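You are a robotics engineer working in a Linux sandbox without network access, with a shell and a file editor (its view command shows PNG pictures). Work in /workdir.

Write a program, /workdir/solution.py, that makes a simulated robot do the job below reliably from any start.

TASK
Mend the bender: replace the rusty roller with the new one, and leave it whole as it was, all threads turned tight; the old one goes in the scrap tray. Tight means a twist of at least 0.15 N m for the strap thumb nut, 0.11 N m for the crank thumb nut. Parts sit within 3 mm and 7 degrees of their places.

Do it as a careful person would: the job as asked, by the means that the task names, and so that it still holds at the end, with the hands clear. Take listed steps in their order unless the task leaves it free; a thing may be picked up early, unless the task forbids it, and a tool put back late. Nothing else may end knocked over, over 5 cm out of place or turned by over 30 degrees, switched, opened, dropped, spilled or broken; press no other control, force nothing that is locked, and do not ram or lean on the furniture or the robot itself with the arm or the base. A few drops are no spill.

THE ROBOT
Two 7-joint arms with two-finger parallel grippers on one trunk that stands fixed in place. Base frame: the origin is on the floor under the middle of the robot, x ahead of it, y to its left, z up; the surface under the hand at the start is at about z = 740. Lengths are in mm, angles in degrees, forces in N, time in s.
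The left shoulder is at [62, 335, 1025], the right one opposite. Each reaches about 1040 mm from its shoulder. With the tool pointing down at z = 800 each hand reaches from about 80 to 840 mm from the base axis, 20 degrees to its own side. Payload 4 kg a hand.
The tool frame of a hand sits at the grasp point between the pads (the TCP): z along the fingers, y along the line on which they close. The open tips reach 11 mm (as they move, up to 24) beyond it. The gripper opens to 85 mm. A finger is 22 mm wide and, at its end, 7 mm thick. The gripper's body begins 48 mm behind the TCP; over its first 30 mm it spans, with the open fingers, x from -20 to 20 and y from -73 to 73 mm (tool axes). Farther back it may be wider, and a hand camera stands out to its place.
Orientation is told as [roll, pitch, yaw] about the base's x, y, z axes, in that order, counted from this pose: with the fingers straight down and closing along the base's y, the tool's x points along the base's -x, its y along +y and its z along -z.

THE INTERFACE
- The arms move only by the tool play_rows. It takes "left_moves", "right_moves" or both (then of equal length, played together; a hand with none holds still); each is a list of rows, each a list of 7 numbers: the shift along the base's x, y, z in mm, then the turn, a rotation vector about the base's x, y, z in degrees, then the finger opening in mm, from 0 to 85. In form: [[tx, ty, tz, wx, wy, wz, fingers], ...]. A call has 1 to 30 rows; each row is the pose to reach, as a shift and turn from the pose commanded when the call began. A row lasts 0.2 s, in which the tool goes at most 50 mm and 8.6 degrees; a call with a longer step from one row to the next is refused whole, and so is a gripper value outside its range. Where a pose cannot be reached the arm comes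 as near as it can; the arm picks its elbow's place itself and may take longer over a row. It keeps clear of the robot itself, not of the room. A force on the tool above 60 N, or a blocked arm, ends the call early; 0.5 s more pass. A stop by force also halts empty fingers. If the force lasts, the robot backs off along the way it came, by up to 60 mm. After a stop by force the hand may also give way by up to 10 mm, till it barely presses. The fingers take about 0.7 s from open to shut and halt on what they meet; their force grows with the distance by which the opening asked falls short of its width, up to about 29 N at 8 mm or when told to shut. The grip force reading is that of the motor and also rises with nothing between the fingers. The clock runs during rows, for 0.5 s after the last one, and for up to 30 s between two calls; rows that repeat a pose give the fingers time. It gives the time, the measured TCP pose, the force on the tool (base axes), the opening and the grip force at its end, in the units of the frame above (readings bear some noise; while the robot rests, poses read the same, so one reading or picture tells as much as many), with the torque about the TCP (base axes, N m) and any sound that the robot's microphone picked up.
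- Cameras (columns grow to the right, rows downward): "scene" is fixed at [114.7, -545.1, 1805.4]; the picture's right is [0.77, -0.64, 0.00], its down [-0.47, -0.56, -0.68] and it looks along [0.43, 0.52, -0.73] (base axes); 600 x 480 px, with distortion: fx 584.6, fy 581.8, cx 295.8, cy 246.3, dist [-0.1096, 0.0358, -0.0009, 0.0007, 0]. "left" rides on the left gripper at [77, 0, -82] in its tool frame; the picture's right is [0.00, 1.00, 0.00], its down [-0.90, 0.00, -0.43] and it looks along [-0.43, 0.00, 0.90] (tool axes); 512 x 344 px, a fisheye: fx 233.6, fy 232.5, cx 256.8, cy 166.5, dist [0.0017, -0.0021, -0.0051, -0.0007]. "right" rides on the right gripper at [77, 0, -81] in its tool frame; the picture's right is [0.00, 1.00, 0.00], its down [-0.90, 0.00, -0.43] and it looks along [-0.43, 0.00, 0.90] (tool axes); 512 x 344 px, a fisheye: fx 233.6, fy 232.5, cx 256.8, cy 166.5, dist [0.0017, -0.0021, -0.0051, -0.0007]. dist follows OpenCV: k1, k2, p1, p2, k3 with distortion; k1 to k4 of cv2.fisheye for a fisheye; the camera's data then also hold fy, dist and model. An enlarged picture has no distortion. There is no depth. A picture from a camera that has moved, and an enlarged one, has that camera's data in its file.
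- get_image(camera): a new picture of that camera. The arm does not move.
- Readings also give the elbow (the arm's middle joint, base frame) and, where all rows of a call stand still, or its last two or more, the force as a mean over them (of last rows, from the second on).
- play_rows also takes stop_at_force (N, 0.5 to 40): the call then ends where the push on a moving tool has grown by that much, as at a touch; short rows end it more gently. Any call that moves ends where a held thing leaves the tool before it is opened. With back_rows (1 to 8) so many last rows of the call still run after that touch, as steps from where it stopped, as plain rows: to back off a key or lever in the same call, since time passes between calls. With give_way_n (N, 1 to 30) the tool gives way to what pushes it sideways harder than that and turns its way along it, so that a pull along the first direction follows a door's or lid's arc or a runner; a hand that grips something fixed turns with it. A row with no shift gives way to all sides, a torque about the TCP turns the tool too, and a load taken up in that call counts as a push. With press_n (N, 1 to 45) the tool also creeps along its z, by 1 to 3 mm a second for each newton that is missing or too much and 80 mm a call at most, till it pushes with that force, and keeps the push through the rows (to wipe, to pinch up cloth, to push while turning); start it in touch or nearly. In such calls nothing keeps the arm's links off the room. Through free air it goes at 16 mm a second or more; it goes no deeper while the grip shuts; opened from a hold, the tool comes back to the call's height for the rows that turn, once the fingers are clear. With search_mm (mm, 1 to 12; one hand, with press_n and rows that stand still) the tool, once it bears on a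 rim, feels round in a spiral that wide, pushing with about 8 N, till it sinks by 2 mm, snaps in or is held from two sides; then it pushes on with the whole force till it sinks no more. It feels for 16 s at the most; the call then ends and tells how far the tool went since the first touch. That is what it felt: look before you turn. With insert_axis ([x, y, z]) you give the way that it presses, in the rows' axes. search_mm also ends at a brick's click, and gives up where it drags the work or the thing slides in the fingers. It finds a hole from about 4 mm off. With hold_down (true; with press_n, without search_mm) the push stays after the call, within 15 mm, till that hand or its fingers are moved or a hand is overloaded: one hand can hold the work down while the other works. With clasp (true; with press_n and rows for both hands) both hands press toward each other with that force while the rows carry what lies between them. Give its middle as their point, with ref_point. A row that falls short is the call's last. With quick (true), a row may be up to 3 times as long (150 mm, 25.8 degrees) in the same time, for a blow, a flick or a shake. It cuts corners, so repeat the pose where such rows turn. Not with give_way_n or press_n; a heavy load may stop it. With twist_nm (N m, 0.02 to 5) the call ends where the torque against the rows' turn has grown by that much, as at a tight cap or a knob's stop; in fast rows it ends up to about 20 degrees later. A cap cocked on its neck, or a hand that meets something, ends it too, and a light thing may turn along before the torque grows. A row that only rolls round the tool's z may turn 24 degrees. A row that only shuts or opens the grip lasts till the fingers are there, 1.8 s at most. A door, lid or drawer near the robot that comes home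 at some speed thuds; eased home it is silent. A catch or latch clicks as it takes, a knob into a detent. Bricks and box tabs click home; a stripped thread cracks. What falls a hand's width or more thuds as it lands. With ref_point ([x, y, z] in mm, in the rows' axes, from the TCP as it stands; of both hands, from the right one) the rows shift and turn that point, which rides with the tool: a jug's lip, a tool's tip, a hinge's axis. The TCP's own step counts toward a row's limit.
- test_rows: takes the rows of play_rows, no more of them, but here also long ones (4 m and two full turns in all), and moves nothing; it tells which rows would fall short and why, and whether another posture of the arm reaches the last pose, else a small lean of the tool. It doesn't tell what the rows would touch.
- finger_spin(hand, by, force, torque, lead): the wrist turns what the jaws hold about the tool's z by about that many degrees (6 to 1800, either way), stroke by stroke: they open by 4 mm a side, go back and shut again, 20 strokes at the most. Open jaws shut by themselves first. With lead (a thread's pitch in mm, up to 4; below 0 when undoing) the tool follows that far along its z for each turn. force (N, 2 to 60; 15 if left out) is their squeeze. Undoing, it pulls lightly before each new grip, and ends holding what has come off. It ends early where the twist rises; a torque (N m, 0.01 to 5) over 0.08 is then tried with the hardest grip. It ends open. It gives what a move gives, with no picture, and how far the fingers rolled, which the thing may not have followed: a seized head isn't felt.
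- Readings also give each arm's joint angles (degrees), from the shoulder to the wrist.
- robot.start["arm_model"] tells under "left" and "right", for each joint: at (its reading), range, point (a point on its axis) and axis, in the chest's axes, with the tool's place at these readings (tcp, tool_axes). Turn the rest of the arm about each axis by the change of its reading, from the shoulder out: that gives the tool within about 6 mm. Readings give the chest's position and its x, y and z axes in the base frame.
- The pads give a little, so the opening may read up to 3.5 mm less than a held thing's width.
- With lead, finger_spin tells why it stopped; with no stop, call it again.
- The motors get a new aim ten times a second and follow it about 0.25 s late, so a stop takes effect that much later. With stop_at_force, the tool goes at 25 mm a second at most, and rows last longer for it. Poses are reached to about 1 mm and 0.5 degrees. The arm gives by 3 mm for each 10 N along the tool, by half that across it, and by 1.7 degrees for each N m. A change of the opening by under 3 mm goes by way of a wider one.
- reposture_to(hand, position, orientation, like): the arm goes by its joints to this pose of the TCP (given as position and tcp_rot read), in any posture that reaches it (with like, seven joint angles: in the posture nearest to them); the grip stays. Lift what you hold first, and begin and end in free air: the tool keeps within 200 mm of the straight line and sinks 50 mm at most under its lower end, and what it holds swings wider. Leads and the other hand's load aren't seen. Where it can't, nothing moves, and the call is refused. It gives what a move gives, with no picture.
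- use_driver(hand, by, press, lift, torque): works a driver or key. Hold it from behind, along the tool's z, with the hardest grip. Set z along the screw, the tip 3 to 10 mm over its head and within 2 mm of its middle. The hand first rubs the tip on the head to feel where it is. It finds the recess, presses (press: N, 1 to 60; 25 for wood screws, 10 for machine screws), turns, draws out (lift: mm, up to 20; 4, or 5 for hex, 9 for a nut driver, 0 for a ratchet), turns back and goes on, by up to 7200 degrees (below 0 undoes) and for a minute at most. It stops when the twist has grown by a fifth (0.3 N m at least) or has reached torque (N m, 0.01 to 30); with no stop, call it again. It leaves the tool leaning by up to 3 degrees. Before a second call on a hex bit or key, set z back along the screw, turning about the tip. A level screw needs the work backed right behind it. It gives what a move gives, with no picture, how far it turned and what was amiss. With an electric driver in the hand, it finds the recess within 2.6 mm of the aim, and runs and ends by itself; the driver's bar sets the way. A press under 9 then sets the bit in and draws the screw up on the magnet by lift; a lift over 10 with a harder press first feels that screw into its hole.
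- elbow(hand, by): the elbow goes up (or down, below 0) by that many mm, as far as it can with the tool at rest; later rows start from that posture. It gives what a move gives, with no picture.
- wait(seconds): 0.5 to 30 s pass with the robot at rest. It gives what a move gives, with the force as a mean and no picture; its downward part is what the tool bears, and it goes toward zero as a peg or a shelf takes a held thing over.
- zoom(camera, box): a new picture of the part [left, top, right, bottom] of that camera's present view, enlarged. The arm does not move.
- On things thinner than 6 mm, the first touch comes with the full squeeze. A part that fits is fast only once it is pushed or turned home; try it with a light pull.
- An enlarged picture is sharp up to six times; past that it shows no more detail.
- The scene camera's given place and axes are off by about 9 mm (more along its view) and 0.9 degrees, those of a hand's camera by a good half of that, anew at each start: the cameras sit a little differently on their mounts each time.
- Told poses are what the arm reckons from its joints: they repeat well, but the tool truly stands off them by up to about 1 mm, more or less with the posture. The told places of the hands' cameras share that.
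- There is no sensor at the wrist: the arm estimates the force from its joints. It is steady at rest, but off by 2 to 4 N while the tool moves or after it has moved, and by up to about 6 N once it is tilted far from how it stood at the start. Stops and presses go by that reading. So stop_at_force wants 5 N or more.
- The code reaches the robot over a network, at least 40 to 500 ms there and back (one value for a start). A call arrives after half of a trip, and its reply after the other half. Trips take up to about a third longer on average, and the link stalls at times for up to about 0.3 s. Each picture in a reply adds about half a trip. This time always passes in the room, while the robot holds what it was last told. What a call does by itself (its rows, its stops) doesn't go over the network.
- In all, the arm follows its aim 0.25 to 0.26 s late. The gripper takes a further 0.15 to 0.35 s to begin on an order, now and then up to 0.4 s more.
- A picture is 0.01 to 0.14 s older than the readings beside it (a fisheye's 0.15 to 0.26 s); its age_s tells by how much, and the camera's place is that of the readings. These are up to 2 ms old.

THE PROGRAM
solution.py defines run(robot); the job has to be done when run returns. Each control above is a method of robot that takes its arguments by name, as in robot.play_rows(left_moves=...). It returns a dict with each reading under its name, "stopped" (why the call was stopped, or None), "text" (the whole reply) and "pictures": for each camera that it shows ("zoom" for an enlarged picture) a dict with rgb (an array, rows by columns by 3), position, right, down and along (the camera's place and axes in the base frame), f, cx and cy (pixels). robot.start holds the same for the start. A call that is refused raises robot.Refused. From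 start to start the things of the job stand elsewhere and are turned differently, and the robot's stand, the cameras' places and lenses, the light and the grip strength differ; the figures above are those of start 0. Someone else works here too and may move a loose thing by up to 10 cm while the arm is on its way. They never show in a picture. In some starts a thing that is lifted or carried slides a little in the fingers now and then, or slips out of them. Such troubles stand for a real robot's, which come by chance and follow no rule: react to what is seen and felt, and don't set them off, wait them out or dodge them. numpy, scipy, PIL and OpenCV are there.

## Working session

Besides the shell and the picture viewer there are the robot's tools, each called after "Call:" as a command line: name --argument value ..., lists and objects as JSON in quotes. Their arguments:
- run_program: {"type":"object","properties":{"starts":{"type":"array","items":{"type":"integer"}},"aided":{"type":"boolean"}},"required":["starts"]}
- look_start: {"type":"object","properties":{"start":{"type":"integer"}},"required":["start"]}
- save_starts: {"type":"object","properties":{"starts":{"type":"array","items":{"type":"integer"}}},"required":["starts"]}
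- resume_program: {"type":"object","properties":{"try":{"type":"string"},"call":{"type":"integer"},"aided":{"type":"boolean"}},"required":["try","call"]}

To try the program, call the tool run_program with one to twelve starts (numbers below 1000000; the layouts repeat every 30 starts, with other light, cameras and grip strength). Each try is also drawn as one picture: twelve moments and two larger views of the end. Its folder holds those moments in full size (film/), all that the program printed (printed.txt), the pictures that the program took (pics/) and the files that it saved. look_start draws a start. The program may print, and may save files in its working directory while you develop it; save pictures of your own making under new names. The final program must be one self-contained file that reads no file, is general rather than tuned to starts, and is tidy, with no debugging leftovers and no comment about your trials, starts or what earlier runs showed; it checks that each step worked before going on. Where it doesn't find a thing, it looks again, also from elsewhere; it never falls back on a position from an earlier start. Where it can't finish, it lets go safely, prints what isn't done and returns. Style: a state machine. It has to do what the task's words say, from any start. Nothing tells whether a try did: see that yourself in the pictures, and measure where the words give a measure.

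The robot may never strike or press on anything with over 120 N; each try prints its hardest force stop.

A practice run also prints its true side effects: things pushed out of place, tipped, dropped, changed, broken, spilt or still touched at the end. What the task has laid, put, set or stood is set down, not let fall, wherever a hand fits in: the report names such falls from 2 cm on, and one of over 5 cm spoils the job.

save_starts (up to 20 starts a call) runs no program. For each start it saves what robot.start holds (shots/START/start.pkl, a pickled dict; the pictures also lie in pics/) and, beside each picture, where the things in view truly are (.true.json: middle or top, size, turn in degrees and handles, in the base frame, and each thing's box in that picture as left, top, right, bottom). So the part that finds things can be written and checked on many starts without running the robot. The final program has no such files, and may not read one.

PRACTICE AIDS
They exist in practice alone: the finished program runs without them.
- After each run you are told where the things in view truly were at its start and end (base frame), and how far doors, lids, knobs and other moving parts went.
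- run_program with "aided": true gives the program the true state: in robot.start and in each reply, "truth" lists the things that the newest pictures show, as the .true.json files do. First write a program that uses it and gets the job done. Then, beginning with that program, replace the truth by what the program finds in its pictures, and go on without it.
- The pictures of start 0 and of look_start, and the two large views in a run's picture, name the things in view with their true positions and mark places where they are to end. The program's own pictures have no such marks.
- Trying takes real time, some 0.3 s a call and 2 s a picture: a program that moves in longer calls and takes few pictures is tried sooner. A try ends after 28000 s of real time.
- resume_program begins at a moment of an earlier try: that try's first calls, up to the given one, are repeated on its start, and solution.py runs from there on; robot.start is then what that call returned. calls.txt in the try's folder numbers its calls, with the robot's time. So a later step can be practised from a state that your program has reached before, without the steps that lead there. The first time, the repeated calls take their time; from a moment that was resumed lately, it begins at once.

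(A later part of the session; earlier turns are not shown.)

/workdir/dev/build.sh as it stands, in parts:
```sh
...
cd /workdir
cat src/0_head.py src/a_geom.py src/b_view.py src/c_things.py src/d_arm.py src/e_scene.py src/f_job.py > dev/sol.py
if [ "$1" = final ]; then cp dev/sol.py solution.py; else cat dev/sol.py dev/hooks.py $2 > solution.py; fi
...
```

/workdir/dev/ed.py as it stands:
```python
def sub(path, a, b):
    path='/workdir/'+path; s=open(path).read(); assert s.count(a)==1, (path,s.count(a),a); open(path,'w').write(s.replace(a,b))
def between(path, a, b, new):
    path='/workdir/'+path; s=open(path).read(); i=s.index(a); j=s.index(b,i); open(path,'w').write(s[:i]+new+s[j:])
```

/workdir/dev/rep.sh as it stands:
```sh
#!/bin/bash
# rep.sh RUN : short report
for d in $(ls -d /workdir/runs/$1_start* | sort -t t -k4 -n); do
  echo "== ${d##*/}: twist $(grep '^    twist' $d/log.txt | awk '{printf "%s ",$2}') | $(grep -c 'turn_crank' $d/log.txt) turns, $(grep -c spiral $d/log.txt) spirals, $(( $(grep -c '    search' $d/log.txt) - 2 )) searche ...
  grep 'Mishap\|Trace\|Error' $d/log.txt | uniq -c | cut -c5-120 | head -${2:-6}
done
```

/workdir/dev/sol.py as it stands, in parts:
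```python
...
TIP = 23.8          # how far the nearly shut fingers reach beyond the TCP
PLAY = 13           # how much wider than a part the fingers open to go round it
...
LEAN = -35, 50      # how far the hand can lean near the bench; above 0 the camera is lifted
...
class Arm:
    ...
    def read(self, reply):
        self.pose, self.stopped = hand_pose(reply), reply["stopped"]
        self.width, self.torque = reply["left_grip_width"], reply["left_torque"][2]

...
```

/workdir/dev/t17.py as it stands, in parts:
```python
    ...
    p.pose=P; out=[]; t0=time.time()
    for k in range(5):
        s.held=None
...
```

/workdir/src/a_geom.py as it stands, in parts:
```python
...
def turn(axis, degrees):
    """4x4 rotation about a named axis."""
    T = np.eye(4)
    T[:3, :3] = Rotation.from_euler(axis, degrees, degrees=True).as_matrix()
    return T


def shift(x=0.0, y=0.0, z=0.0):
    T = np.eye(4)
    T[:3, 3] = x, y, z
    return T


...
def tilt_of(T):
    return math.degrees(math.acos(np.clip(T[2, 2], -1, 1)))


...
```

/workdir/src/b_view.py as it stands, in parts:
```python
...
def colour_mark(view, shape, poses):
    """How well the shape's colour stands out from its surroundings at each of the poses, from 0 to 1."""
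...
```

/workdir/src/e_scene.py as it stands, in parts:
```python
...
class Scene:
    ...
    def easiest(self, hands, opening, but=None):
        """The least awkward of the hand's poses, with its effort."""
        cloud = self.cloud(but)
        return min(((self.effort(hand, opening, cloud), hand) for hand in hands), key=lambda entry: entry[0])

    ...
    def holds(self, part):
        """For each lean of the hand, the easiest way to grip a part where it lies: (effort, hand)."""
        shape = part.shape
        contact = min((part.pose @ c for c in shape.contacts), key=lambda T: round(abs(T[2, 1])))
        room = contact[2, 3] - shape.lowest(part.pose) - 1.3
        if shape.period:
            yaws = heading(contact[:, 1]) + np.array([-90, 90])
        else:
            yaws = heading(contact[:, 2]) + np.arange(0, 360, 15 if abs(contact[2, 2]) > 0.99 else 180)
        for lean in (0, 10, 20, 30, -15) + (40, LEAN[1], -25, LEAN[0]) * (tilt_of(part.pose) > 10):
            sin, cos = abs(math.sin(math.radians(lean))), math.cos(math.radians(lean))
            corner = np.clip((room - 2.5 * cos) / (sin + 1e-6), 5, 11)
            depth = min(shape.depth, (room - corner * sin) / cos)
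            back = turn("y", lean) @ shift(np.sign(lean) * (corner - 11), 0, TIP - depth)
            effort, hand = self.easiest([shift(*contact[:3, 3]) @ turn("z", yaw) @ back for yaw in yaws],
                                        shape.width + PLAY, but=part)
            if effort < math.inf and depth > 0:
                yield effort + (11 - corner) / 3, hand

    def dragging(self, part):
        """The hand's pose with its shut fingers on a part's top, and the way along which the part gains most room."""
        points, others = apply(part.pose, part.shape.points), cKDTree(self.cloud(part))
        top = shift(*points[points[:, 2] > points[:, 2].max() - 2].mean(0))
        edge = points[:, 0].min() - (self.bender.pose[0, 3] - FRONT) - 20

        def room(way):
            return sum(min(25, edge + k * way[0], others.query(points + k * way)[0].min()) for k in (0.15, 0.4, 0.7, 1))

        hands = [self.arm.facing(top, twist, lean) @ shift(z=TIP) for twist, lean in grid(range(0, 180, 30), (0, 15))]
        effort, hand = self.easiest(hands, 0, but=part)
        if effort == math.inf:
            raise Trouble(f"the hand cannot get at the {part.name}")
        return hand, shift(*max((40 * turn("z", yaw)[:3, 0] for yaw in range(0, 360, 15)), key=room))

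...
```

```bash
cd /workdir && sed -i '1s/.*/exec(open("\/workdir\/dev\/t12.py").read().split("\\nif __name__")[0])/' dev/t17.py && nproc && export OMP_NUM_THREADS=1 && (python3 dev/t17.py 1 > /tmp/a1 & python3 dev/t17.py 1 old > /tmp/a0 & python3 dev/t17.py 2 > /tmp/a2; wait); cat /tmp/a0; echo; cat /tmp/a1 /tmp/a2
```

```text
2
[597. 159.] [  49. -122.] -18 ['0>50 r38', '0>50 r38', '0>50 r38', '0>50 r38', '0>50 r38'] 10s
[545. 160.] [-73. 151.] 147 ['-25>50 r13', 'OK'] 2s
[546. 110.] [-164.  121.] -166 ['-35>50 r4', 'OK'] 3s
[496. 160.] [-139.  -19.] 73 ['0>-35 r53', '10>-35 r43', '10>-35 r43', '10>-35 r43', '10>-35 r43'] 7s
[496. 110.] [-143.   69.] -80 ['0>50 r38', '0>50 r38', '0>50 r38', '0>50 r38', '0>50 r38'] 9s
[496. 110.] [ -64. -155.] -129 ['-25>50 r13', 'OK'] 2s
[496. 160.] [ 27. 165.] -44 ['10>-35 r43', '30>-35 r23', 'OK'] 3s
[597. 159.] [-107. -177.] -128 ['10>-35 r43', '0>-35 r53', '0>-35 r53', '0>-35 r53', '0>-35 r53'] 9s
[546. 110.] [-59. 178.] 152 ['50>-35 r4', 'OK'] 3s
[646. 211.] [-164.   89.] -29 ['-35>50 r4', 'OK'] 2s

[597. 159.] [  49. -122.] -18 ['0>50 r38', '-35>50 r4', 'OK'] 4s
[545. 160.] [-73. 151.] 147 ['-25>50 r13', 'OK'] 2s
[546. 110.] [-164.  121.] -166 ['-35>50 r4', 'OK'] 3s
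[496. 160.] [-139.  -19.] 73 ['0>-35 r53', '-15>50 r23', 'OK'] 5s
[496. 110.] [-143.   69.] -80 ['0>50 r38', '0>50 r38', '0>50 r38', '0>50 r38', '0>50 r38'] 10s
[496. 110.] [ -64. -155.] -129 ['-25>50 r13', 'OK'] 2s
[496. 160.] [ 27. 165.] -44 ['10>-35 r43', '0>50 r38', '0>50 r38', '0>50 r38', '0>50 r38'] 11s
[597. 159.] [-107. -177.] -128 ['10>-35 r43', '0>-35 r53', '0>-35 r53', '0>-35 r53', '0>-35 r53'] 11s
[546. 110.] [-59. 178.] 152 ['50>-35 r4', 'OK'] 2s
[646. 211.] [-164.   89.] -29 ['-35>50 r4', 'OK'] 1s
[496. 160.] [-101.  146.] 33 ['30>-35 r23', 'OK'] 1s
[496. 110.] [-24. 207.] -114 ['0>-35 r53', '50>-35 r4', 'OK'] 4s
[597. 159.] [-127.  -42.] -176 ['-35>50 r4', 'OK'] 2s
[546. 110.] [-124.  174.] -115 ['0>-35 r53', '0>50 r38', '0>50 r38', '0>50 r38', '0>50 r38'] 12s
[496. 160.] [-29. 152.] 179 ['-25>50 r13', 'OK'] 2s
[546. 110.] [-161.  101.] 164 ['-35>50 r4', 'OK'] 3s
[496. 110.] [-130. -108.] -143 ['10>-35 r43', '0>50 r38', '0>50 r38', '0>50 r38', '0>50 r38'] 11s
[545. 160.] [-165.  153.] 36 ['40>-35 r13', 'OK'] 2s
[496. 110.] [-53. 206.] 82 ['0>-35 r53', '0>50 r38', '0>50 r38', '0>50 r38', '0>50 r38'] 10s
[546. 110.] [ 43. 134.] 5 ['10>-35 r43', '0>50 r38', '0>50 r38', '0>50 r38', '0>50 r38'] 7s
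```

```bash
cd /workdir && sed 's/out.append(f.{lean(h)}>{lean(h2)} r{tilt_of(T):.0f}.)/out.append(f"{lean(h)}>{lean(h2)} r{tilt_of(T):.0f} c{s.regrip_cost(h2,CRANK)} e{e2:.0f} {np.round(h2[:2,3]-b[:2])} {np.round(s.arm.posture(h2))} H{[(lean(h_),round(e_)) for e_,h_ in (setattr(s,"held",None) or s.holds(p))]}")/; s/range(5):/range(3):/; s/,out,f/,*[chr(10)+"   "+o for o in out],f/' dev/t17.py > dev/t18.py && OMP_NUM_THREADS=1 python3 dev/t18.py 1 | sed -n '12,32p' | cut -c1-170
```

```text
   0>-35 r53 c0 e14 [ -32. -230.] [-29.  81. -50.   3.] H[(0, 1), (10, 3), (20, 5)] 
   -15>50 r23 c0 e15 [ -82. -244.] [-52.  69. 136. -21.] H[(0, 1), (10, 3), (20, 4), (30, 6), (-15, 4), (40, 7), (50, 9), (-25, 5), (-35, 7)] 
   OK 3s
[496. 110.] [-143.   69.] -80 
   0>50 r38 c0 e14 [ -35. -219.] [-38. 104. 126. -46.] H[(0, 1), (10, 3)] 
   0>50 r38 c0 e14 [ -35. -219.] [-38. 104. 126. -46.] H[(0, 1), (10, 3), (20, 4), (30, 6), (-15, 4), (40, 7), (50, 9), (-25, 5), (-35, 7)] 
   0>50 r38 c0 e14 [ -35. -219.] [-38. 104. 126. -46.] H[(0, 1), (10, 3), (20, 4), (30, 6), (-15, 4), (40, 7), (50, 9), (-25, 5), (-35, 7)] 4s
[496. 110.] [ -64. -155.] -129 
   -25>50 r13 c8 e14 [ -52. -222.] [-37. 104. 128. -49.] H[(0, 1), (10, 2), (20, 4), (30, 6), (-15, 2), (-25, 4)] 
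   OK 1s
[496. 160.] [ 27. 165.] -44 
   10>-35 r43 c0 e13 [-136. -197.] [-31.  67. -31.  15.] H[(0, 2), (10, 4), (20, 11)] 
   0>50 r38 c0 e15 [-123. -201.] [-36.  84. 151. -28.] H[(0, 1), (10, 3), (20, 4), (30, 6), (-15, 3), (40, 7), (50, 9), (-25, 5), (-35, 7)] 
   0>50 r38 c0 e15 [-123. -201.] [-36.  84. 151. -28.] H[(0, 1), (10, 3), (20, 4), (30, 6), (-15, 4), (40, 7), (50, 9), (-25, 5), (-35, 7)] 5s
[597. 159.] [-107. -177.] -128 
   10>-35 r43 c0 e12 [-124. -184.] [-22.  90. -30.  22.] H[(0, 0), (10, 2), (20, 4), (30, 5), (-15, 2), (-25, 4)] 
   0>-35 r53 c0 e12 [-124. -183.] [-22.  90. -30.  22.] H[(0, 1), (10, 3), (20, 4), (30, 6), (-15, 3), (40, 7), (-25, 5), (-35, 7)] 
   0>-35 r53 c0 e12 [-124. -183.] [-22.  90. -30.  22.] H[(0, 1), (10, 3), (20, 4), (30, 6), (-15, 3), (40, 7), (-25, 5), (-35, 7)] 4s
[546. 110.] [-59. 178.] 152 
   50>-35 r4 c8 e12 [ -65. -176.] [ 21. 102.  31. 112.] H[(0, 1), (10, 3), (20, 5), (30, 7), (-15, 3), (40, 9), (50, 11), (-25, 5)] 
   OK 2s
```

```bash
cd /workdir && python3 - <<'EOF'
exec(open('dev/ed.py').read())
E='src/e_scene.py'
between(E,'''        for lean in (0, 10, 20, 30, -15) + (40''','''    def dragging''','''        fallen = tilt_of(part.pose) > 10
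        for lean in (0, 10, 20, 30, -15) + (40, LEAN[1], -25, LEAN[0]) * fallen:
            sin, cos = abs(math.sin(math.radians(lean))), math.cos(math.radians(lean))
            corner = np.clip((room - 2.5 * cos) / (sin + 1e-6), 5, 11)
            depth = min(shape.depth, (room - corner * sin) / cos)
            back = turn("y", lean) @ shift(np.sign(lean) * (corner - 11), 0, TIP - depth)
            for side in np.split(yaws, 1 + fallen):
                effort, hand = self.easiest([shift(*contact[:3, 3]) @ turn("z", yaw) @ back for yaw in side],
                                            shape.width + PLAY, but=part)
                if effort < math.inf and depth > 0:
                    yield effort + (11 - corner) / 3, hand

''')
sub(E,'''"""For each lean of the hand, the easiest way to grip a part where it lies: (effort, hand)."""''','''"""Ways to grip a part where it lies, (effort, hand): one for each lean, and from each side if it has fallen."""''')
EOF
dev/build.sh; export OMP_NUM_THREADS=1; (python3 dev/t17.py 1 > /tmp/a1 & python3 dev/t17.py 1 old > /tmp/a0; wait;  python3 dev/t17.py 2 > /tmp/a2 &  python3 dev/t17.py 2 old > /tmp/a3; wait); cat /tmp/a0 /tmp/a3; echo; cat /tmp/a1 /tmp/a2
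```

```text
1705 solution.py
[597. 159.] [  49. -122.] -18 ['0>50 r38', '0>50 r38', '0>50 r38', '0>50 r38', '0>50 r38'] 6s
[545. 160.] [-73. 151.] 147 ['-25>50 r13', 'OK'] 1s
[546. 110.] [-164.  121.] -166 ['-35>50 r4', 'OK'] 2s
[496. 160.] [-139.  -19.] 73 ['0>50 r38', '-25>50 r13', 'OK'] 2s
[496. 110.] [-143.   69.] -80 ['0>50 r38', '-25>50 r13', 'OK'] 2s
[496. 110.] [ -64. -155.] -129 ['-25>50 r13', 'OK'] 1s
[496. 160.] [ 27. 165.] -44 ['10>-35 r43', '30>-35 r23', 'OK'] 2s
[597. 159.] [-107. -177.] -128 ['-15>50 r23', 'OK'] 1s
[546. 110.] [-59. 178.] 152 ['50>-35 r4', 'OK'] 2s
[646. 211.] [-164.   89.] -29 ['-35>50 r4', 'OK'] 1s
[496. 160.] [-101.  146.] 33 ['30>-35 r23', 'OK'] 1s
[496. 110.] [-24. 207.] -114 ['0>50 r38', '0>50 r38', '0>50 r38', '0>50 r38', '0>50 r38'] 6s
[597. 159.] [-127.  -42.] -176 ['-35>50 r4', 'OK'] 2s
[546. 110.] [-124.  174.] -115 ['0>50 r38', '-15>50 r23', 'OK'] 3s
[496. 160.] [-29. 152.] 179 ['-25>50 r13', 'OK'] 1s
[546. 110.] [-161.  101.] 164 ['-35>50 r4', 'OK'] 2s
[496. 110.] [-130. -108.] -143 ['0>50 r38', '0>50 r38', '0>50 r38', '0>50 r38', '0>50 r38'] 6s
[545. 160.] [-165.  153.] 36 ['40>-35 r13', 'OK'] 1s
[496. 110.] [-53. 206.] 82 ['0>50 r38', '-25>50 r13', 'OK'] 2s
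[546. 110.] [ 43. 134.] 5 ['0>50 r38', '-25>50 r13', 'OK'] 2s

[597. 159.] [  49. -122.] -18 ['0>50 r38', '-35>50 r4', 'OK'] 3s
[545. 160.] [-73. 151.] 147 ['-25>50 r13', 'OK'] 1s
[546. 110.] [-164.  121.] -166 ['-35>50 r4', 'OK'] 2s
[496. 160.] [-139.  -19.] 73 ['0>50 r38', '-25>50 r13', 'OK'] 2s
[496. 110.] [-143.   69.] -80 ['0>50 r38', '-25>50 r13', 'OK'] 2s
[496. 110.] [ -64. -155.] -129 ['-25>50 r13', 'OK'] 1s
[496. 160.] [ 27. 165.] -44 ['10>-35 r43', '-25>50 r13', 'OK'] 2s
[597. 159.] [-107. -177.] -128 ['-15>50 r23', 'OK'] 1s
[546. 110.] [-59. 178.] 152 ['50>-35 r4', 'OK'] 2s
[646. 211.] [-164.   89.] -29 ['-35>50 r4', 'OK'] 1s
[496. 160.] [-101.  146.] 33 ['30>-35 r23', 'OK'] 1s
[496. 110.] [-24. 207.] -114 ['0>50 r38', '-25>50 r13', 'OK'] 3s
[597. 159.] [-127.  -42.] -176 ['-35>50 r4', 'OK'] 1s
[546. 110.] [-124.  174.] -115 ['0>50 r38', '-25>50 r13', 'OK'] 3s
[496. 160.] [-29. 152.] 179 ['-25>50 r13', 'OK'] 1s
[546. 110.] [-161.  101.] 164 ['-35>50 r4', 'OK'] 2s
[496. 110.] [-130. -108.] -143 ['0>50 r38', '-25>50 r13', 'OK'] 3s
[545. 160.] [-165.  153.] 36 ['40>-35 r13', 'OK'] 1s
[496. 110.] [-53. 206.] 82 ['0>50 r38', '-25>50 r13', 'OK'] 2s
[546. 110.] [ 43. 134.] 5 ['0>50 r38', '-25>50 r13', 'OK'] 2s
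```

```bash
cd /workdir && awk 'length>120{print FILENAME":"FNR": "$0}' src/*.py; python3 -m pyflakes dev/sol.py 2>&1 | head
```

```text
src/b_view.py:207:     marks = np.concatenate([colour_mark(view, shape, batch) for batch in np.array_split(poses, 1 + len(poses) // 20000)])
src/e_scene.py:266:         """A picture of pose and its margin from the easiest of some sides, with the hand at stand; None out of reach."""
python3.13: No module named pyflakes
```

```bash
cd /workdir && python3 - <<'EOF'
exec(open('dev/ed.py').read())
sub('src/b_view.py','''    marks = np.concatenate([colour_mark(view, shape, batch) for batch in np.array_split(poses, 1 + len(poses) // 20000)])
''','''    batches = np.array_split(poses, 1 + len(poses) // 20000)
    marks = np.concatenate([colour_mark(view, shape, batch) for batch in batches])
''')
sub('src/e_scene.py','"""A picture of pose and its margin from the easiest of some sides, with the hand at stand; None out of reach."""','"""A picture around pose from the easiest of some sides, with the hand at stand; None if out of reach."""')
EOF
printf '\n' >> src/b_view.py; dev/build.sh; grep -n -B3 '^# ------' dev/sol.py | cut -c1-50 | head -40
```

```text
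1707 solution.py
28-DARK = 25           # brightness below which a 
29-
30-
31:# ---------------------------------------------
--
220-    return points[seen], tangents[seen]
221-
222-
223:# --------------------------------------------
--
448-    return spots[cKDTree(changed).query_ball_p
449-
450-
451:# --------------------------------------------
--
555-             Box((-108, -22, 68), (-45, 22, 12
556-
557-
558:# --------------------------------------------
--
699-    robot.play_rows(right_moves=[[*map(float, 
700-
701-
702:# --------------------------------------------
--
1123-    tips = apply(pose @ np.linalg.inv(grip), 
1124-    return raised(pose, max(0, -tips))
1125-
1126:# -------------------------------------------
```

Call:
run_program --starts '[42,43,44,45,46,47,48,49,50,51,52,53]'

```text
start 42: the program ran to its end; ended at 1177 s after 535 calls; force stops 0; side effects: none; picture: runs/027_start42/film.png
truly, at the start (base frame, mm): guide roller middle [514.0, 190.0, 780.0], turned -90.0 degrees; guide roller middle [514.0, 130.0, 780.0], turned -90.0 degrees; new roller middle [419.0, 243.0, 766.0], turned -50.0 degrees; top strap middle [546.0, 160.0, 798.0], turned -90.0 degrees; bender crank middle [516.0, 160.0, 843.0], turned 180.0 degrees; strap thumb nut middle [546.0, 218.0, 809.0], turned -90.0 degrees; strap thumb nut middle [546.0, 102.0, 809.0], turned -90.0 degrees; crank thumb nut middle [546.0, 160.0, 846.0], turned -90.0 degrees; rusty roller middle [546.0, 160.0, 798.0], turned -90.0 degrees; tray top [606.0, -93.0, 744.0], turned -60.0 degrees; scrap tray middle [606.0, -93.0, 755.0], turned -60.0 degrees; ukulele neck block middle [688.0, -240.0, 766.0], turned -90.0 degrees
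truly, at the end (base frame, mm): guide roller middle [514.0, 190.0, 780.0], turned -90.0 degrees; guide roller middle [514.0, 130.0, 780.0], turned -90.0 degrees; new roller middle [546.0, 160.0, 798.0], turned -88.0 degrees; top strap middle [547.0, 160.0, 798.0], turned -90.0 degrees; bender crank middle [517.0, 160.0, 844.0], turned -180.0 degrees; strap thumb nut middle [546.0, 218.0, 809.0], turned -38.0 degrees; strap thumb nut middle [546.0, 102.0, 809.0], turned -61.0 degrees; crank thumb nut middle [546.0, 160.0, 846.0], turned -17.0 degrees; rusty roller middle [606.0, -93.0, 770.0], turned -106.0 degrees; tray top [606.0, -93.0, 744.0], turned -60.0 degrees; leaflet middle [868.0, 130.0, 873.0], turned -97.0 degrees; scrap tray middle [606.0, -93.0, 755.0], turned -60.0 degrees
END t 1176.9 calls 535 mishaps 1 elbow (464.9, 'c108') cpu 53

start 43: the program ran to its end; ended at 1160 s after 553 calls; force stops 0; side effects: none; picture: runs/027_start43/film.png
truly, at the start (base frame, mm): guide roller middle [514.0, 140.0, 780.0], turned -90.0 degrees; guide roller middle [514.0, 80.0, 780.0], turned -90.0 degrees; new roller middle [644.0, 44.0, 766.0], turned -77.0 degrees; top strap middle [546.0, 110.0, 798.0], turned -90.0 degrees; bender crank middle [516.0, 110.0, 843.0], turned 180.0 degrees; strap thumb nut middle [546.0, 168.0, 809.0], turned -90.0 degrees; strap thumb nut middle [546.0, 52.0, 809.0], turned -90.0 degrees; crank thumb nut middle [546.0, 110.0, 846.0], turned -90.0 degrees; rusty roller middle [546.0, 110.0, 798.0], turned -90.0 degrees; tray top [651.0, -108.0, 744.0], turned -89.0 degrees; scrap tray middle [651.0, -108.0, 755.0], turned -89.0 degrees; ukulele neck block middle [688.0, -290.0, 766.0], turned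 -90.0 degrees
truly, at the end (base frame, mm): guide roller middle [514.0, 140.0, 780.0], turned -90.0 degrees; guide roller middle [514.0, 80.0, 780.0], turned -90.0 degrees; new roller middle [546.0, 110.0, 798.0], turned -45.0 degrees; top strap middle [546.0, 110.0, 798.0], turned -90.0 degrees; bender crank middle [517.0, 110.0, 844.0], turned 180.0 degrees; strap thumb nut middle [546.0, 168.0, 809.0], turned -32.0 degrees; strap thumb nut middle [546.0, 52.0, 809.0], turned -30.0 degrees; crank thumb nut middle [546.0, 110.0, 846.0], turned -1.0 degrees; rusty roller middle [651.0, -109.0, 770.0], turned -105.0 degrees; tray top [651.0, -108.0, 744.0], turned -89.0 degrees; scrap tray middle [651.0, -108.0, 755.0], turned -89.0 degrees; leaflet middle [885.0, 169.0, 873.0], turned -105.0 degrees
END t 1160.0 calls 553 mishaps 0 elbow (433.0, 'c380') cpu 50

start 44: the program ran to its end; ended at 1238 s after 522 calls; force stops 0; side effects: none; picture: runs/027_start44/film.png
truly, at the start (base frame, mm): guide roller middle [514.0, 240.0, 780.0], turned -90.0 degrees; guide roller middle [514.0, 180.0, 780.0], turned -90.0 degrees; new roller middle [591.0, 377.0, 766.0], turned 31.0 degrees; top strap middle [546.0, 210.0, 798.0], turned -90.0 degrees; bender crank middle [516.0, 210.0, 843.0], turned 180.0 degrees; strap thumb nut middle [546.0, 268.0, 809.0], turned -90.0 degrees; strap thumb nut middle [546.0, 152.0, 809.0], turned -90.0 degrees; crank thumb nut middle [546.0, 210.0, 846.0], turned -90.0 degrees; rusty roller middle [546.0, 210.0, 798.0], turned -90.0 degrees; tray top [693.0, 131.0, 744.0], turned -93.0 degrees
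truly, at the end (base frame, mm): guide roller middle [514.0, 240.0, 780.0], turned -90.0 degrees; guide roller middle [514.0, 180.0, 780.0], turned -90.0 degrees; new roller middle [546.0, 210.0, 798.0], turned -36.0 degrees; top strap middle [546.0, 210.0, 798.0], turned -90.0 degrees; bender crank middle [516.0, 210.0, 844.0], turned 179.0 degrees; strap thumb nut middle [546.0, 268.0, 809.0], turned -70.0 degrees; strap thumb nut middle [546.0, 152.0, 809.0], turned -47.0 degrees; crank thumb nut middle [546.0, 210.0, 846.0], turned -38.0 degrees; rusty roller middle [694.0, 131.0, 770.0], turned -114.0 degrees; tray top [693.0, 131.0, 744.0], turned -93.0 degrees; scrap tray middle [693.0, 131.0, 755.0], turned -93.0 degrees
END t 1237.0 calls 522 mishaps 0 elbow (517.1, 'c2') cpu 46

start 45: the program ran to its end; ended at 1149 s after 494 calls; force stops 0; side effects: none; picture: runs/027_start45/film.png
truly, at the start (base frame, mm): guide roller middle [513.0, 140.0, 780.0], turned -90.0 degrees; guide roller middle [513.0, 80.0, 780.0], turned -90.0 degrees; new roller middle [531.0, -77.0, 766.0], turned -145.0 degrees; top strap middle [546.0, 110.0, 798.0], turned -90.0 degrees; bender crank middle [516.0, 110.0, 843.0], turned 180.0 degrees; strap thumb nut middle [546.0, 168.0, 809.0], turned -90.0 degrees; strap thumb nut middle [546.0, 52.0, 809.0], turned -90.0 degrees; crank thumb nut middle [546.0, 110.0, 846.0], turned -90.0 degrees; rusty roller middle [546.0, 110.0, 798.0], turned -90.0 degrees; tray top [640.0, -61.0, 744.0], turned -88.0 degrees; scrap tray middle [640.0, -61.0, 755.0], turned -88.0 degrees; ukulele neck block middle [688.0, -290.0, 766.0], turned -90.0 degrees; leaflet middle [839.0, 228.0, 873.0], turned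 -98.0 degrees
truly, at the end (base frame, mm): guide roller middle [513.0, 140.0, 780.0], turned -90.0 degrees; guide roller middle [513.0, 80.0, 780.0], turned -90.0 degrees; new roller middle [546.0, 110.0, 798.0], turned -155.0 degrees; top strap middle [546.0, 111.0, 798.0], turned -90.0 degrees; bender crank middle [516.0, 111.0, 843.0], turned 178.0 degrees; strap thumb nut middle [546.0, 168.0, 809.0], turned -59.0 degrees; strap thumb nut middle [546.0, 52.0, 809.0], turned -47.0 degrees; crank thumb nut middle [546.0, 110.0, 846.0], turned -34.0 degrees; rusty roller middle [640.0, -61.0, 770.0], turned -132.0 degrees; tray top [640.0, -61.0, 744.0], turned -88.0 degrees; scrap tray middle [640.0, -61.0, 755.0], turned -88.0 degrees; leaflet middle [839.0, 228.0, 873.0], turned -98.0 degrees
END t 1148.4 calls 494 mishaps 0 elbow (431.1, 'c110') cpu 42

start 46: the program ran to its end; ended at 1121 s after 543 calls; force stops 0; side effects: none; picture: runs/027_start46/film.png
truly, at the start (base frame, mm): guide roller middle [514.0, 140.0, 780.0], turned -90.0 degrees; guide roller middle [514.0, 80.0, 780.0], turned -90.0 degrees; new roller middle [588.0, 284.0, 766.0], turned 79.0 degrees; top strap middle [546.0, 110.0, 798.0], turned -90.0 degrees; bender crank middle [516.0, 110.0, 843.0], turned 180.0 degrees; strap thumb nut middle [546.0, 168.0, 809.0], turned -90.0 degrees; strap thumb nut middle [546.0, 52.0, 809.0], turned -90.0 degrees; crank thumb nut middle [546.0, 110.0, 846.0], turned -90.0 degrees; rusty roller middle [546.0, 110.0, 798.0], turned -90.0 degrees; tray top [615.0, -52.0, 744.0], turned -68.0 degrees; scrap tray middle [615.0, -52.0, 755.0], turned -68.0 degrees; ukulele neck block middle [688.0, -290.0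, 766.0], turned -90.0 degrees
truly, at the end (base frame, mm): guide roller middle [514.0, 140.0, 780.0], turned -90.0 degrees; guide roller middle [514.0, 80.0, 780.0], turned -90.0 degrees; new roller middle [546.0, 110.0, 798.0], turned 53.0 degrees; top strap middle [546.0, 110.0, 798.0], turned -90.0 degrees; bender crank middle [517.0, 110.0, 844.0], turned -180.0 degrees; strap thumb nut middle [546.0, 168.0, 809.0], turned -40.0 degrees; strap thumb nut middle [546.0, 52.0, 809.0], turned -34.0 degrees; crank thumb nut middle [546.0, 110.0, 846.0], turned 6.0 degrees; rusty roller middle [614.0, -53.0, 770.0], turned -134.0 degrees; tray top [615.0, -52.0, 744.0], turned -68.0 degrees; scrap tray middle [615.0, -52.0, 755.0], turned -68.0 degrees; leaflet middle [854.0, 128.0, 873.0], turned -87.0 degrees
END t 1120.9 calls 543 mishaps 0 elbow (444.0, 'c359') cpu 44

start 47: the program ran to its end; ended at 1040 s after 486 calls; force stops 0; side effects: none; picture: runs/027_start47/film.png
truly, at the start (base frame, mm): guide roller middle [514.0, 140.0, 780.0], turned -90.0 degrees; guide roller middle [514.0, 80.0, 780.0], turned -90.0 degrees; new roller middle [512.0, -38.0, 766.0], turned 123.0 degrees; top strap middle [546.0, 110.0, 798.0], turned -90.0 degrees; bender crank middle [516.0, 110.0, 843.0], turned 180.0 degrees; strap thumb nut middle [546.0, 168.0, 809.0], turned -90.0 degrees; strap thumb nut middle [546.0, 52.0, 809.0], turned -90.0 degrees; crank thumb nut middle [546.0, 110.0, 846.0], turned -90.0 degrees; rusty roller middle [546.0, 110.0, 798.0], turned -90.0 degrees; tray top [652.0, 22.0, 744.0], turned -93.0 degrees; scrap tray middle [652.0, 22.0, 755.0], turned -93.0 degrees; ukulele neck block middle [688.0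, -290.0, 766.0], turned -90.0 degrees
truly, at the end (base frame, mm): guide roller middle [514.0, 140.0, 780.0], turned -90.0 degrees; guide roller middle [514.0, 80.0, 780.0], turned -90.0 degrees; new roller middle [547.0, 110.0, 798.0], turned 142.0 degrees; top strap middle [547.0, 110.0, 798.0], turned -90.0 degrees; bender crank middle [517.0, 109.0, 844.0], turned -179.0 degrees; strap thumb nut middle [546.0, 168.0, 809.0], turned -56.0 degrees; strap thumb nut middle [546.0, 52.0, 809.0], turned -55.0 degrees; crank thumb nut middle [546.0, 110.0, 846.0], turned 5.0 degrees; rusty roller middle [654.0, 22.0, 770.0], turned -127.0 degrees; tray top [652.0, 22.0, 744.0], turned -93.0 degrees; scrap tray middle [652.0, 22.0, 755.0], turned -93.0 degrees; leaflet middle [885.0, 163.0, 873.0], turned -107.0 degrees
END t 1040.0 calls 486 mishaps 0 elbow (428.9, 'c361') cpu 42

start 48: the program ran to its end; ended at 1158 s after 498 calls; force stops 0; side effects: none; picture: runs/027_start48/film.png
truly, at the start (base frame, mm): guide roller middle [614.0, 140.0, 780.0], turned -90.0 degrees; guide roller middle [614.0, 80.0, 780.0], turned -90.0 degrees; new roller middle [716.0, 112.0, 766.0], turned -10.0 degrees; top strap middle [646.0, 110.0, 798.0], turned -90.0 degrees; bender crank middle [616.0, 110.0, 843.0], turned 180.0 degrees; strap thumb nut middle [646.0, 168.0, 809.0], turned -90.0 degrees; strap thumb nut middle [646.0, 52.0, 809.0], turned -90.0 degrees; crank thumb nut middle [646.0, 110.0, 846.0], turned -90.0 degrees; rusty roller middle [646.0, 110.0, 798.0], turned -90.0 degrees; tray top [726.0, -98.0, 744.0], turned -89.0 degrees; scrap tray middle [726.0, -98.0, 755.0], turned -89.0 degrees
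truly, at the end (base frame, mm): guide roller middle [614.0, 140.0, 780.0], turned -90.0 degrees; guide roller middle [614.0, 80.0, 780.0], turned -90.0 degrees; new roller middle [646.0, 110.0, 798.0], turned -76.0 degrees; top strap middle [645.0, 111.0, 798.0], turned -90.0 degrees; bender crank middle [616.0, 111.0, 843.0], turned 178.0 degrees; strap thumb nut middle [646.0, 168.0, 809.0], turned -60.0 degrees; strap thumb nut middle [646.0, 52.0, 809.0], turned -57.0 degrees; crank thumb nut middle [646.0, 110.0, 846.0], turned -12.0 degrees; rusty roller middle [725.0, -98.0, 770.0], turned 78.0 degrees; tray top [727.0, -98.0, 744.0], turned -89.0 degrees; leaflet middle [908.0, 232.0, 873.0], turned -75.0 degrees; scrap tray middle [727.0, -98.0, 755.0], turned -89.0 degrees
END t 1157.6 calls 498 mishaps 0 elbow (391.8, 'c360') cpu 40

start 49: the program ran to its end; ended at 1163 s after 542 calls; force stops 0; side effects: none; picture: runs/027_start49/film.png
truly, at the start (base frame, mm): guide roller middle [463.0, 190.0, 780.0], turned -90.0 degrees; guide roller middle [463.0, 130.0, 780.0], turned -90.0 degrees; new roller middle [494.0, 7.0, 766.0], turned -59.0 degrees; top strap middle [496.0, 160.0, 798.0], turned -90.0 degrees; bender crank middle [466.0, 160.0, 843.0], turned 180.0 degrees; strap thumb nut middle [496.0, 218.0, 809.0], turned -90.0 degrees; strap thumb nut middle [496.0, 102.0, 809.0], turned -90.0 degrees; crank thumb nut middle [496.0, 160.0, 846.0], turned -90.0 degrees; rusty roller middle [496.0, 160.0, 798.0], turned -90.0 degrees; tray top [609.0, -42.0, 744.0], turned -78.0 degrees; scrap tray middle [609.0, -42.0, 755.0], turned -78.0 degrees
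truly, at the end (base frame, mm): guide roller middle [463.0, 190.0, 780.0], turned -90.0 degrees; guide roller middle [463.0, 130.0, 780.0], turned -90.0 degrees; new roller middle [496.0, 160.0, 798.0], turned -43.0 degrees; top strap middle [497.0, 160.0, 798.0], turned -90.0 degrees; bender crank middle [466.0, 159.0, 843.0], turned -178.0 degrees; strap thumb nut middle [496.0, 218.0, 809.0], turned -77.0 degrees; strap thumb nut middle [496.0, 102.0, 809.0], turned -178.0 degrees; crank thumb nut middle [496.0, 160.0, 846.0], turned 33.0 degrees; rusty roller middle [610.0, -42.0, 770.0], turned -11.0 degrees; tray top [609.0, -42.0, 744.0], turned -78.0 degrees; scrap tray middle [609.0, -42.0, 755.0], turned -78.0 degrees
END t 1162.6 calls 542 mishaps 2 elbow (492.0, 'c391') cpu 65

start 50: the program ran to its end; ended at 1214 s after 523 calls; force stops 0; side effects: none; picture: runs/027_start50/film.png
truly, at the start (base frame, mm): guide roller middle [514.0, 140.0, 780.0], turned -90.0 degrees; guide roller middle [514.0, 80.0, 780.0], turned -90.0 degrees; new roller middle [469.0, 262.0, 766.0], turned 99.0 degrees; top strap middle [546.0, 110.0, 798.0], turned -90.0 degrees; bender crank middle [516.0, 110.0, 843.0], turned 180.0 degrees; strap thumb nut middle [546.0, 168.0, 809.0], turned -90.0 degrees; strap thumb nut middle [546.0, 52.0, 809.0], turned -90.0 degrees; crank thumb nut middle [546.0, 110.0, 846.0], turned -90.0 degrees; rusty roller middle [546.0, 110.0, 798.0], turned -90.0 degrees; tray top [613.0, -97.0, 744.0], turned -89.0 degrees; scrap tray middle [613.0, -97.0, 755.0], turned -89.0 degrees; ukulele neck block middle [688.0, -290.0, 766.0], turned -90.0 degrees; bridge plate middle [768.0, -290.0, 751.0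], turned -90.0 degrees; bridge plate rest middle [768.0, -290.0, 744.0], turned -90.0 degrees; ukulele end block middle [848.0, -290.0, 769.0], turned -90.0 degrees
truly, at the end (base frame, mm): guide roller middle [514.0, 140.0, 780.0], turned -90.0 degrees; guide roller middle [514.0, 80.0, 780.0], turned -90.0 degrees; new roller middle [546.0, 110.0, 798.0], turned 75.0 degrees; top strap middle [546.0, 109.0, 798.0], turned -90.0 degrees; bender crank middle [517.0, 109.0, 844.0], turned -179.0 degrees; strap thumb nut middle [546.0, 168.0, 809.0], turned -14.0 degrees; strap thumb nut middle [546.0, 52.0, 809.0], turned -37.0 degrees; crank thumb nut middle [546.0, 110.0, 846.0], turned -47.0 degrees; rusty roller middle [613.0, -97.0, 770.0], turned -105.0 degrees; tray top [613.0, -97.0, 744.0], turned -89.0 degrees; scrap tray middle [613.0, -97.0, 755.0], turned -89.0 degrees
END t 1213.4 calls 523 mishaps 1 elbow (442.9, 'c380') cpu 56

start 51: the program ran to its end; ended at 1192 s after 505 calls; force stops 0; side effects: none; picture: runs/027_start51/film.png
truly, at the start (base frame, mm): guide roller middle [613.0, 190.0, 780.0], turned -90.0 degrees; guide roller middle [613.0, 130.0, 780.0], turned -90.0 degrees; new roller middle [563.0, 350.0, 766.0], turned 165.0 degrees; top strap middle [646.0, 160.0, 798.0], turned -90.0 degrees; bender crank middle [616.0, 160.0, 843.0], turned 180.0 degrees; strap thumb nut middle [646.0, 218.0, 809.0], turned -90.0 degrees; strap thumb nut middle [646.0, 102.0, 809.0], turned -90.0 degrees; crank thumb nut middle [646.0, 160.0, 846.0], turned -90.0 degrees; rusty roller middle [646.0, 160.0, 798.0], turned -90.0 degrees; tray top [662.0, -26.0, 744.0], turned -96.0 degrees; scrap tray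 middle [662.0, -26.0, 755.0], turned -96.0 degrees
truly, at the end (base frame, mm): guide roller middle [613.0, 190.0, 780.0], turned -90.0 degrees; guide roller middle [613.0, 130.0, 780.0], turned -90.0 degrees; new roller middle [646.0, 160.0, 798.0], turned 141.0 degrees; top strap middle [647.0, 160.0, 798.0], turned -90.0 degrees; bender crank middle [616.0, 159.0, 844.0], turned -179.0 degrees; strap thumb nut middle [646.0, 218.0, 809.0], turned -50.0 degrees; strap thumb nut middle [646.0, 102.0, 809.0], turned -39.0 degrees; crank thumb nut middle [646.0, 160.0, 846.0], turned 7.0 degrees; rusty roller middle [663.0, -27.0, 770.0], turned -99.0 degrees; tray top [662.0, -26.0, 744.0], turned -96.0 degrees; scrap tray middle [662.0, -26.0, 755.0], turned -96.0 degrees; leaflet middle [922.0, 293.0, 873.0], turned -85.0 degrees
END t 1191.9 calls 505 mishaps 1 elbow (426.0, 'c358') cpu 52

start 52: the program ran to its end; ended at 1161 s after 522 calls; force stops 0; side effects: none; picture: runs/027_start52/film.png
truly, at the start (base frame, mm): guide roller middle [464.0, 190.0, 780.0], turned -90.0 degrees; guide roller middle [464.0, 130.0, 780.0], turned -90.0 degrees; new roller middle [352.0, 180.0, 766.0], turned 96.0 degrees; top strap middle [496.0, 160.0, 798.0], turned -90.0 degrees; bender crank middle [466.0, 160.0, 843.0], turned 180.0 degrees; strap thumb nut middle [496.0, 218.0, 809.0], turned -90.0 degrees; strap thumb nut middle [496.0, 102.0, 809.0], turned -90.0 degrees; crank thumb nut middle [496.0, 160.0, 846.0], turned -90.0 degrees; rusty roller middle [496.0, 160.0, 798.0], turned -90.0 degrees; tray top [494.0, -70.0, 744.0], turned -109.0 degrees; scrap tray middle [494.0, -70.0, 755.0], turned -109.0 degrees;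 ukulele neck block middle [638.0, -240.0, 766.0], turned -90.0 degrees; bridge plate middle [718.0, -240.0, 751.0], turned -90.0 degrees; bridge plate rest middle [718.0, -240.0, 744.0], turned -90.0 degrees
truly, at the end (base frame, mm): guide roller middle [464.0, 190.0, 780.0], turned -90.0 degrees; guide roller middle [464.0, 130.0, 780.0], turned -90.0 degrees; new roller middle [496.0, 160.0, 798.0], turned 104.0 degrees; top strap middle [496.0, 160.0, 798.0], turned -90.0 degrees; bender crank middle [466.0, 161.0, 844.0], turned 178.0 degrees; strap thumb nut middle [496.0, 218.0, 809.0], turned -58.0 degrees; strap thumb nut middle [496.0, 102.0, 809.0], turned -44.0 degrees; crank thumb nut middle [496.0, 160.0, 846.0], turned -24.0 degrees; rusty roller middle [495.0, -71.0, 770.0], turned -111.0 degrees; tray top [494.0, -70.0, 744.0], turned -109.0 degrees; scrap tray middle [494.0, -70.0, 755.0], turned -109.0 degrees
END t 1160.7 calls 522 mishaps 0 elbow (491.0, 'c367') cpu 42

start 53: the program ran to its end; ended at 1167 s after 523 calls; force stops 0; side effects: none; picture: runs/027_start53/film.png
truly, at the start (base frame, mm): guide roller middle [613.0, 240.0, 780.0], turned -90.0 degrees; guide roller middle [613.0, 180.0, 780.0], turned -90.0 degrees; new roller middle [733.0, 121.0, 766.0], turned 21.0 degrees; top strap middle [646.0, 210.0, 798.0], turned -90.0 degrees; bender crank middle [616.0, 210.0, 843.0], turned 180.0 degrees; strap thumb nut middle [646.0, 268.0, 809.0], turned -90.0 degrees; strap thumb nut middle [646.0, 152.0, 809.0], turned -90.0 degrees; crank thumb nut middle [646.0, 210.0, 846.0], turned -90.0 degrees; rusty roller middle [646.0, 210.0, 798.0], turned -90.0 degrees; tray top [644.0, -3.0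, 744.0], turned -63.0 degrees; scrap tray middle [644.0, -3.0, 755.0], turned -63.0 degrees
truly, at the end (base frame, mm): guide roller middle [613.0, 240.0, 780.0], turned -90.0 degrees; guide roller middle [613.0, 180.0, 780.0], turned -90.0 degrees; new roller middle [646.0, 211.0, 798.0], turned -53.0 degrees; top strap middle [647.0, 210.0, 798.0], turned -90.0 degrees; bender crank middle [616.0, 210.0, 844.0], turned -180.0 degrees; strap thumb nut middle [646.0, 268.0, 809.0], turned -54.0 degrees; strap thumb nut middle [646.0, 152.0, 809.0], turned -58.0 degrees; crank thumb nut middle [646.0, 210.0, 846.0], turned -14.0 degrees; rusty roller middle [644.0, -3.0, 770.0], turned -98.0 degrees; tray top [644.0, -3.0, 744.0], turned -63.0 degrees; scrap tray middle [644.0, -3.0, 755.0], turned -63.0 degrees; leaflet middle [962.0, 241.0, 873.0], turned -94.0 degrees
END t 1166.5 calls 523 mishaps 0 elbow (460.8, 'c362') cpu 47
```

```bash
cd /workdir && dev/rep.sh 027; grep -h -A1 "check_crank" runs/027_start*/log.txt | grep see | awk '{printf "%s/%s ", $4,$8}'; echo; for s in 49 50 51 42; do echo == $s; grep -n -B5 -A7 "Mishap" runs/027_start$s/log.txt | cut -c1-140 | head -34; done
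```

```text
== 027_start42: twist 0.42 0.42 0.39 0.75  | 1 turns, 0 spirals, 1 searches, slid 
  1 Mishap: the new roller is not where it was.
== 027_start43: twist 0.46 0.41 0.68 0.91  | 1 turns, 0 spirals, 0 searches, slid 
== 027_start44: twist 0.31 0.41 0.57  | 0 turns, 0 spirals, 0 searches, slid 
== 027_start45: twist 0.47 0.35 0.66  | 0 turns, 0 spirals, 0 searches, slid 
== 027_start46: twist 0.49 0.07 0.46 0.61 0.77  | 1 turns, 0 spirals, 0 searches, slid 
== 027_start47: twist 0.49 0.46 0.65  | 0 turns, 0 spirals, 0 searches, slid 
== 027_start48: twist 0.43 0.63 0.43  | 0 turns, 0 spirals, 0 searches, slid 
== 027_start49: twist 0.43 0.16 0.48 0.50  | 0 turns, 0 spirals, 2 searches, slid 
  1 Mishap: the crank thumb nut slipped out of the fingers.
  1 Mishap: the arm was stopped (stopped in row 8 (left hand): the held thing left the tool; the commanded pose is n
== 027_start50: twist 0.39 0.21 0.33 0.63  | 0 turns, 0 spirals, 1 searches, slid 
  1 Mishap: the arm was stopped (stopped in row 13 (left hand): the held thing left the tool; the commanded pose is 
== 027_start51: twist 0.43 0.27 0.52 0.60  | 0 turns, 0 spirals, 1 searches, slid 
  1 Mishap: the crank slipped out of the fingers.
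== 027_start52: twist 0.44 -0.08 0.43 0.67  | 0 turns, 0 spirals, 0 searches, slid 
== 027_start53: twist 0.55 0.37 0.44 0.54  | 1 turns, 1 spirals, 0 searches, slid 
0.69/-177.2 0.88/-179.4 0.92/-177.3 0.91/-180.0 0.89/179.0 0.71/-179.6 0.73/-177.5 0.93/-180.0 0.69/-177.2 0.65/179.3 0.92/-178.1 0.82/-179.5 0.90/-179.9 0.70/179.7 0.73/-177.8 0.93/-179.9 
== 49
13-    make#12 x2 new roller met 0.90 at [494.5,6.6,740.0] tilt 0 
14-68s c36 unscrew crank thumb nut
15-    pull True rise/F 4.2 0.5
16-169s c62 lift crank thumb nut
17-170s c63 park crank thumb nut
18:Mishap: the crank thumb nut slipped out of the fingers.
19-178s c65 get_clear crank thumb nut
20-187s c69 survey crank thumb nut
21-    search crank thumb nut
22-    make#13 x1 crank thumb nut met 0.94 at [406.1,-3.1,740.0] tilt 0 
23-    make#15 x2 crank thumb nut met 0.86 at [405.3,-5.2,740.0] tilt 0 
24-204s c77 take crank
25-    see#16 crank met 0.83 at [495.7,159.8,824.0] yaw -177.2 tilt 0 
--
78-    see#41 right strap thumb nut met 0.94 at [452.1,-50.4,740.0] yaw -179.4 tilt 0 
79-    see#42 right strap thumb nut met 0.94 at [452.2,-49.9,740.0] yaw -179.4 tilt 0 
80-605s c272 lift right strap thumb nut
81-607s c273 put_on right strap thumb nut
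82-      ! 274 play_rows stopped in row 8 (left hand): the held thing left the tool; the commanded pose is now the measured one at [459.4, -
83:Mishap: the arm was stopped (stopped in row 8 (left hand): the held thing left the tool; the commanded pose is now the measured one).
84-609s c274 get_clear right strap thumb nut
85-616s c277 survey right strap thumb nut
86-    search right strap thumb nut
87-    make#43 x1 right strap thumb nut met 0.91 at [436.3,-41.2,746.0] tilt 50 
88-    make#45 x2 right strap thumb nut met 0.97 at [438.7,-36.3,740.0] tilt 0 
89-631s c285 take right strap thumb nut
90-    see#46 right strap thumb nut met 0.94 at [438.7,-36.6,740.0] yaw 0.0 tilt 0 
== 50
88-    see#45 left strap thumb nut met 0.99 at [425.7,-25.7,740.0] yaw -179.5 tilt 0 
89-    see#46 left strap thumb nut met 0.97 at [425.2,-25.8,740.0] yaw -179.5 tilt 0 
90-793s c334 lift left strap thumb nut
91-795s c335 put_on left strap thumb nut
92-      ! 336 play_rows heard: thud; stopped in row 13 (left hand): the held thing left the tool; the commanded pose is now the measured on
93:Mishap: the arm was stopped (stopped in row 13 (left hand): the held thing left the tool; the commanded pose is now the measured one).
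94-799s c336 get_clear left strap thumb nut
95-804s c339 survey left strap thumb nut
96-    search left strap thumb nut
97-    make#47 x1 left strap thumb nut met 0.91 at [436.7,-9.2,740.0] tilt 0 
98-    make#49 x2 left strap thumb nut met 0.97 at [433.8,-10.2,740.0] tilt 0 
99-820s c347 take left strap thumb nut
100-    see#50 left strap thumb nut met 0.99 at [434.0,-10.2,740.0] yaw 0.0 tilt 0 
== 51
19-205s c73 take crank
20-    see#14 crank met 0.82 at [645.7,159.8,824.0] yaw -177.3 tilt 0 
21-    see#15 crank met 0.85 at [645.3,159.8,824.0] yaw -177.4 tilt 0 
22-216s c82 lift crank
23-219s c83 park crank
24:Mishap: the crank slipped out of the fingers.
25-223s c84 get_clear crank
26-232s c88 survey crank
27-    search crank
28-    make#16 x1 crank met 0.81 at [664.1,373.2,740.6] tilt 3 
29-    make#18 x2 crank met 0.77 at [662.5,374.9,740.6] tilt 3 
30-248s c96 unscrew left strap thumb nut
31-    pull True rise/F 4.7 -1.4
== 42
50-    see#27 scrap tray met 0.99 at [606.2,-93.7,740.0] yaw 30.4 tilt 0 
51-524s c205 survey rusty roller
52-530s c209 take new roller
53-    see#29 new roller met 0.97 at [418.8,243.0,740.0] yaw 0.0 tilt 0 
54-    see#30 new roller met 0.03 at [420.1,238.5,740.0] yaw 0.0 tilt 0 
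55:Mishap: the new roller is not where it was.
56-535s c213 get_clear new roller
57-543s c216 survey new roller
58-    search new roller
59-    make#31 x1 new roller met 0.79 at [373.8,271.4,743.8] tilt 13 
60-    make#33 x2 new roller met 0.95 at [371.7,272.4,740.0] tilt 0 
61-556s c224 take new roller
62-    see#34 new roller met 0.96 at [371.7,272.6,740.0] yaw 0.0 tilt 0 
```

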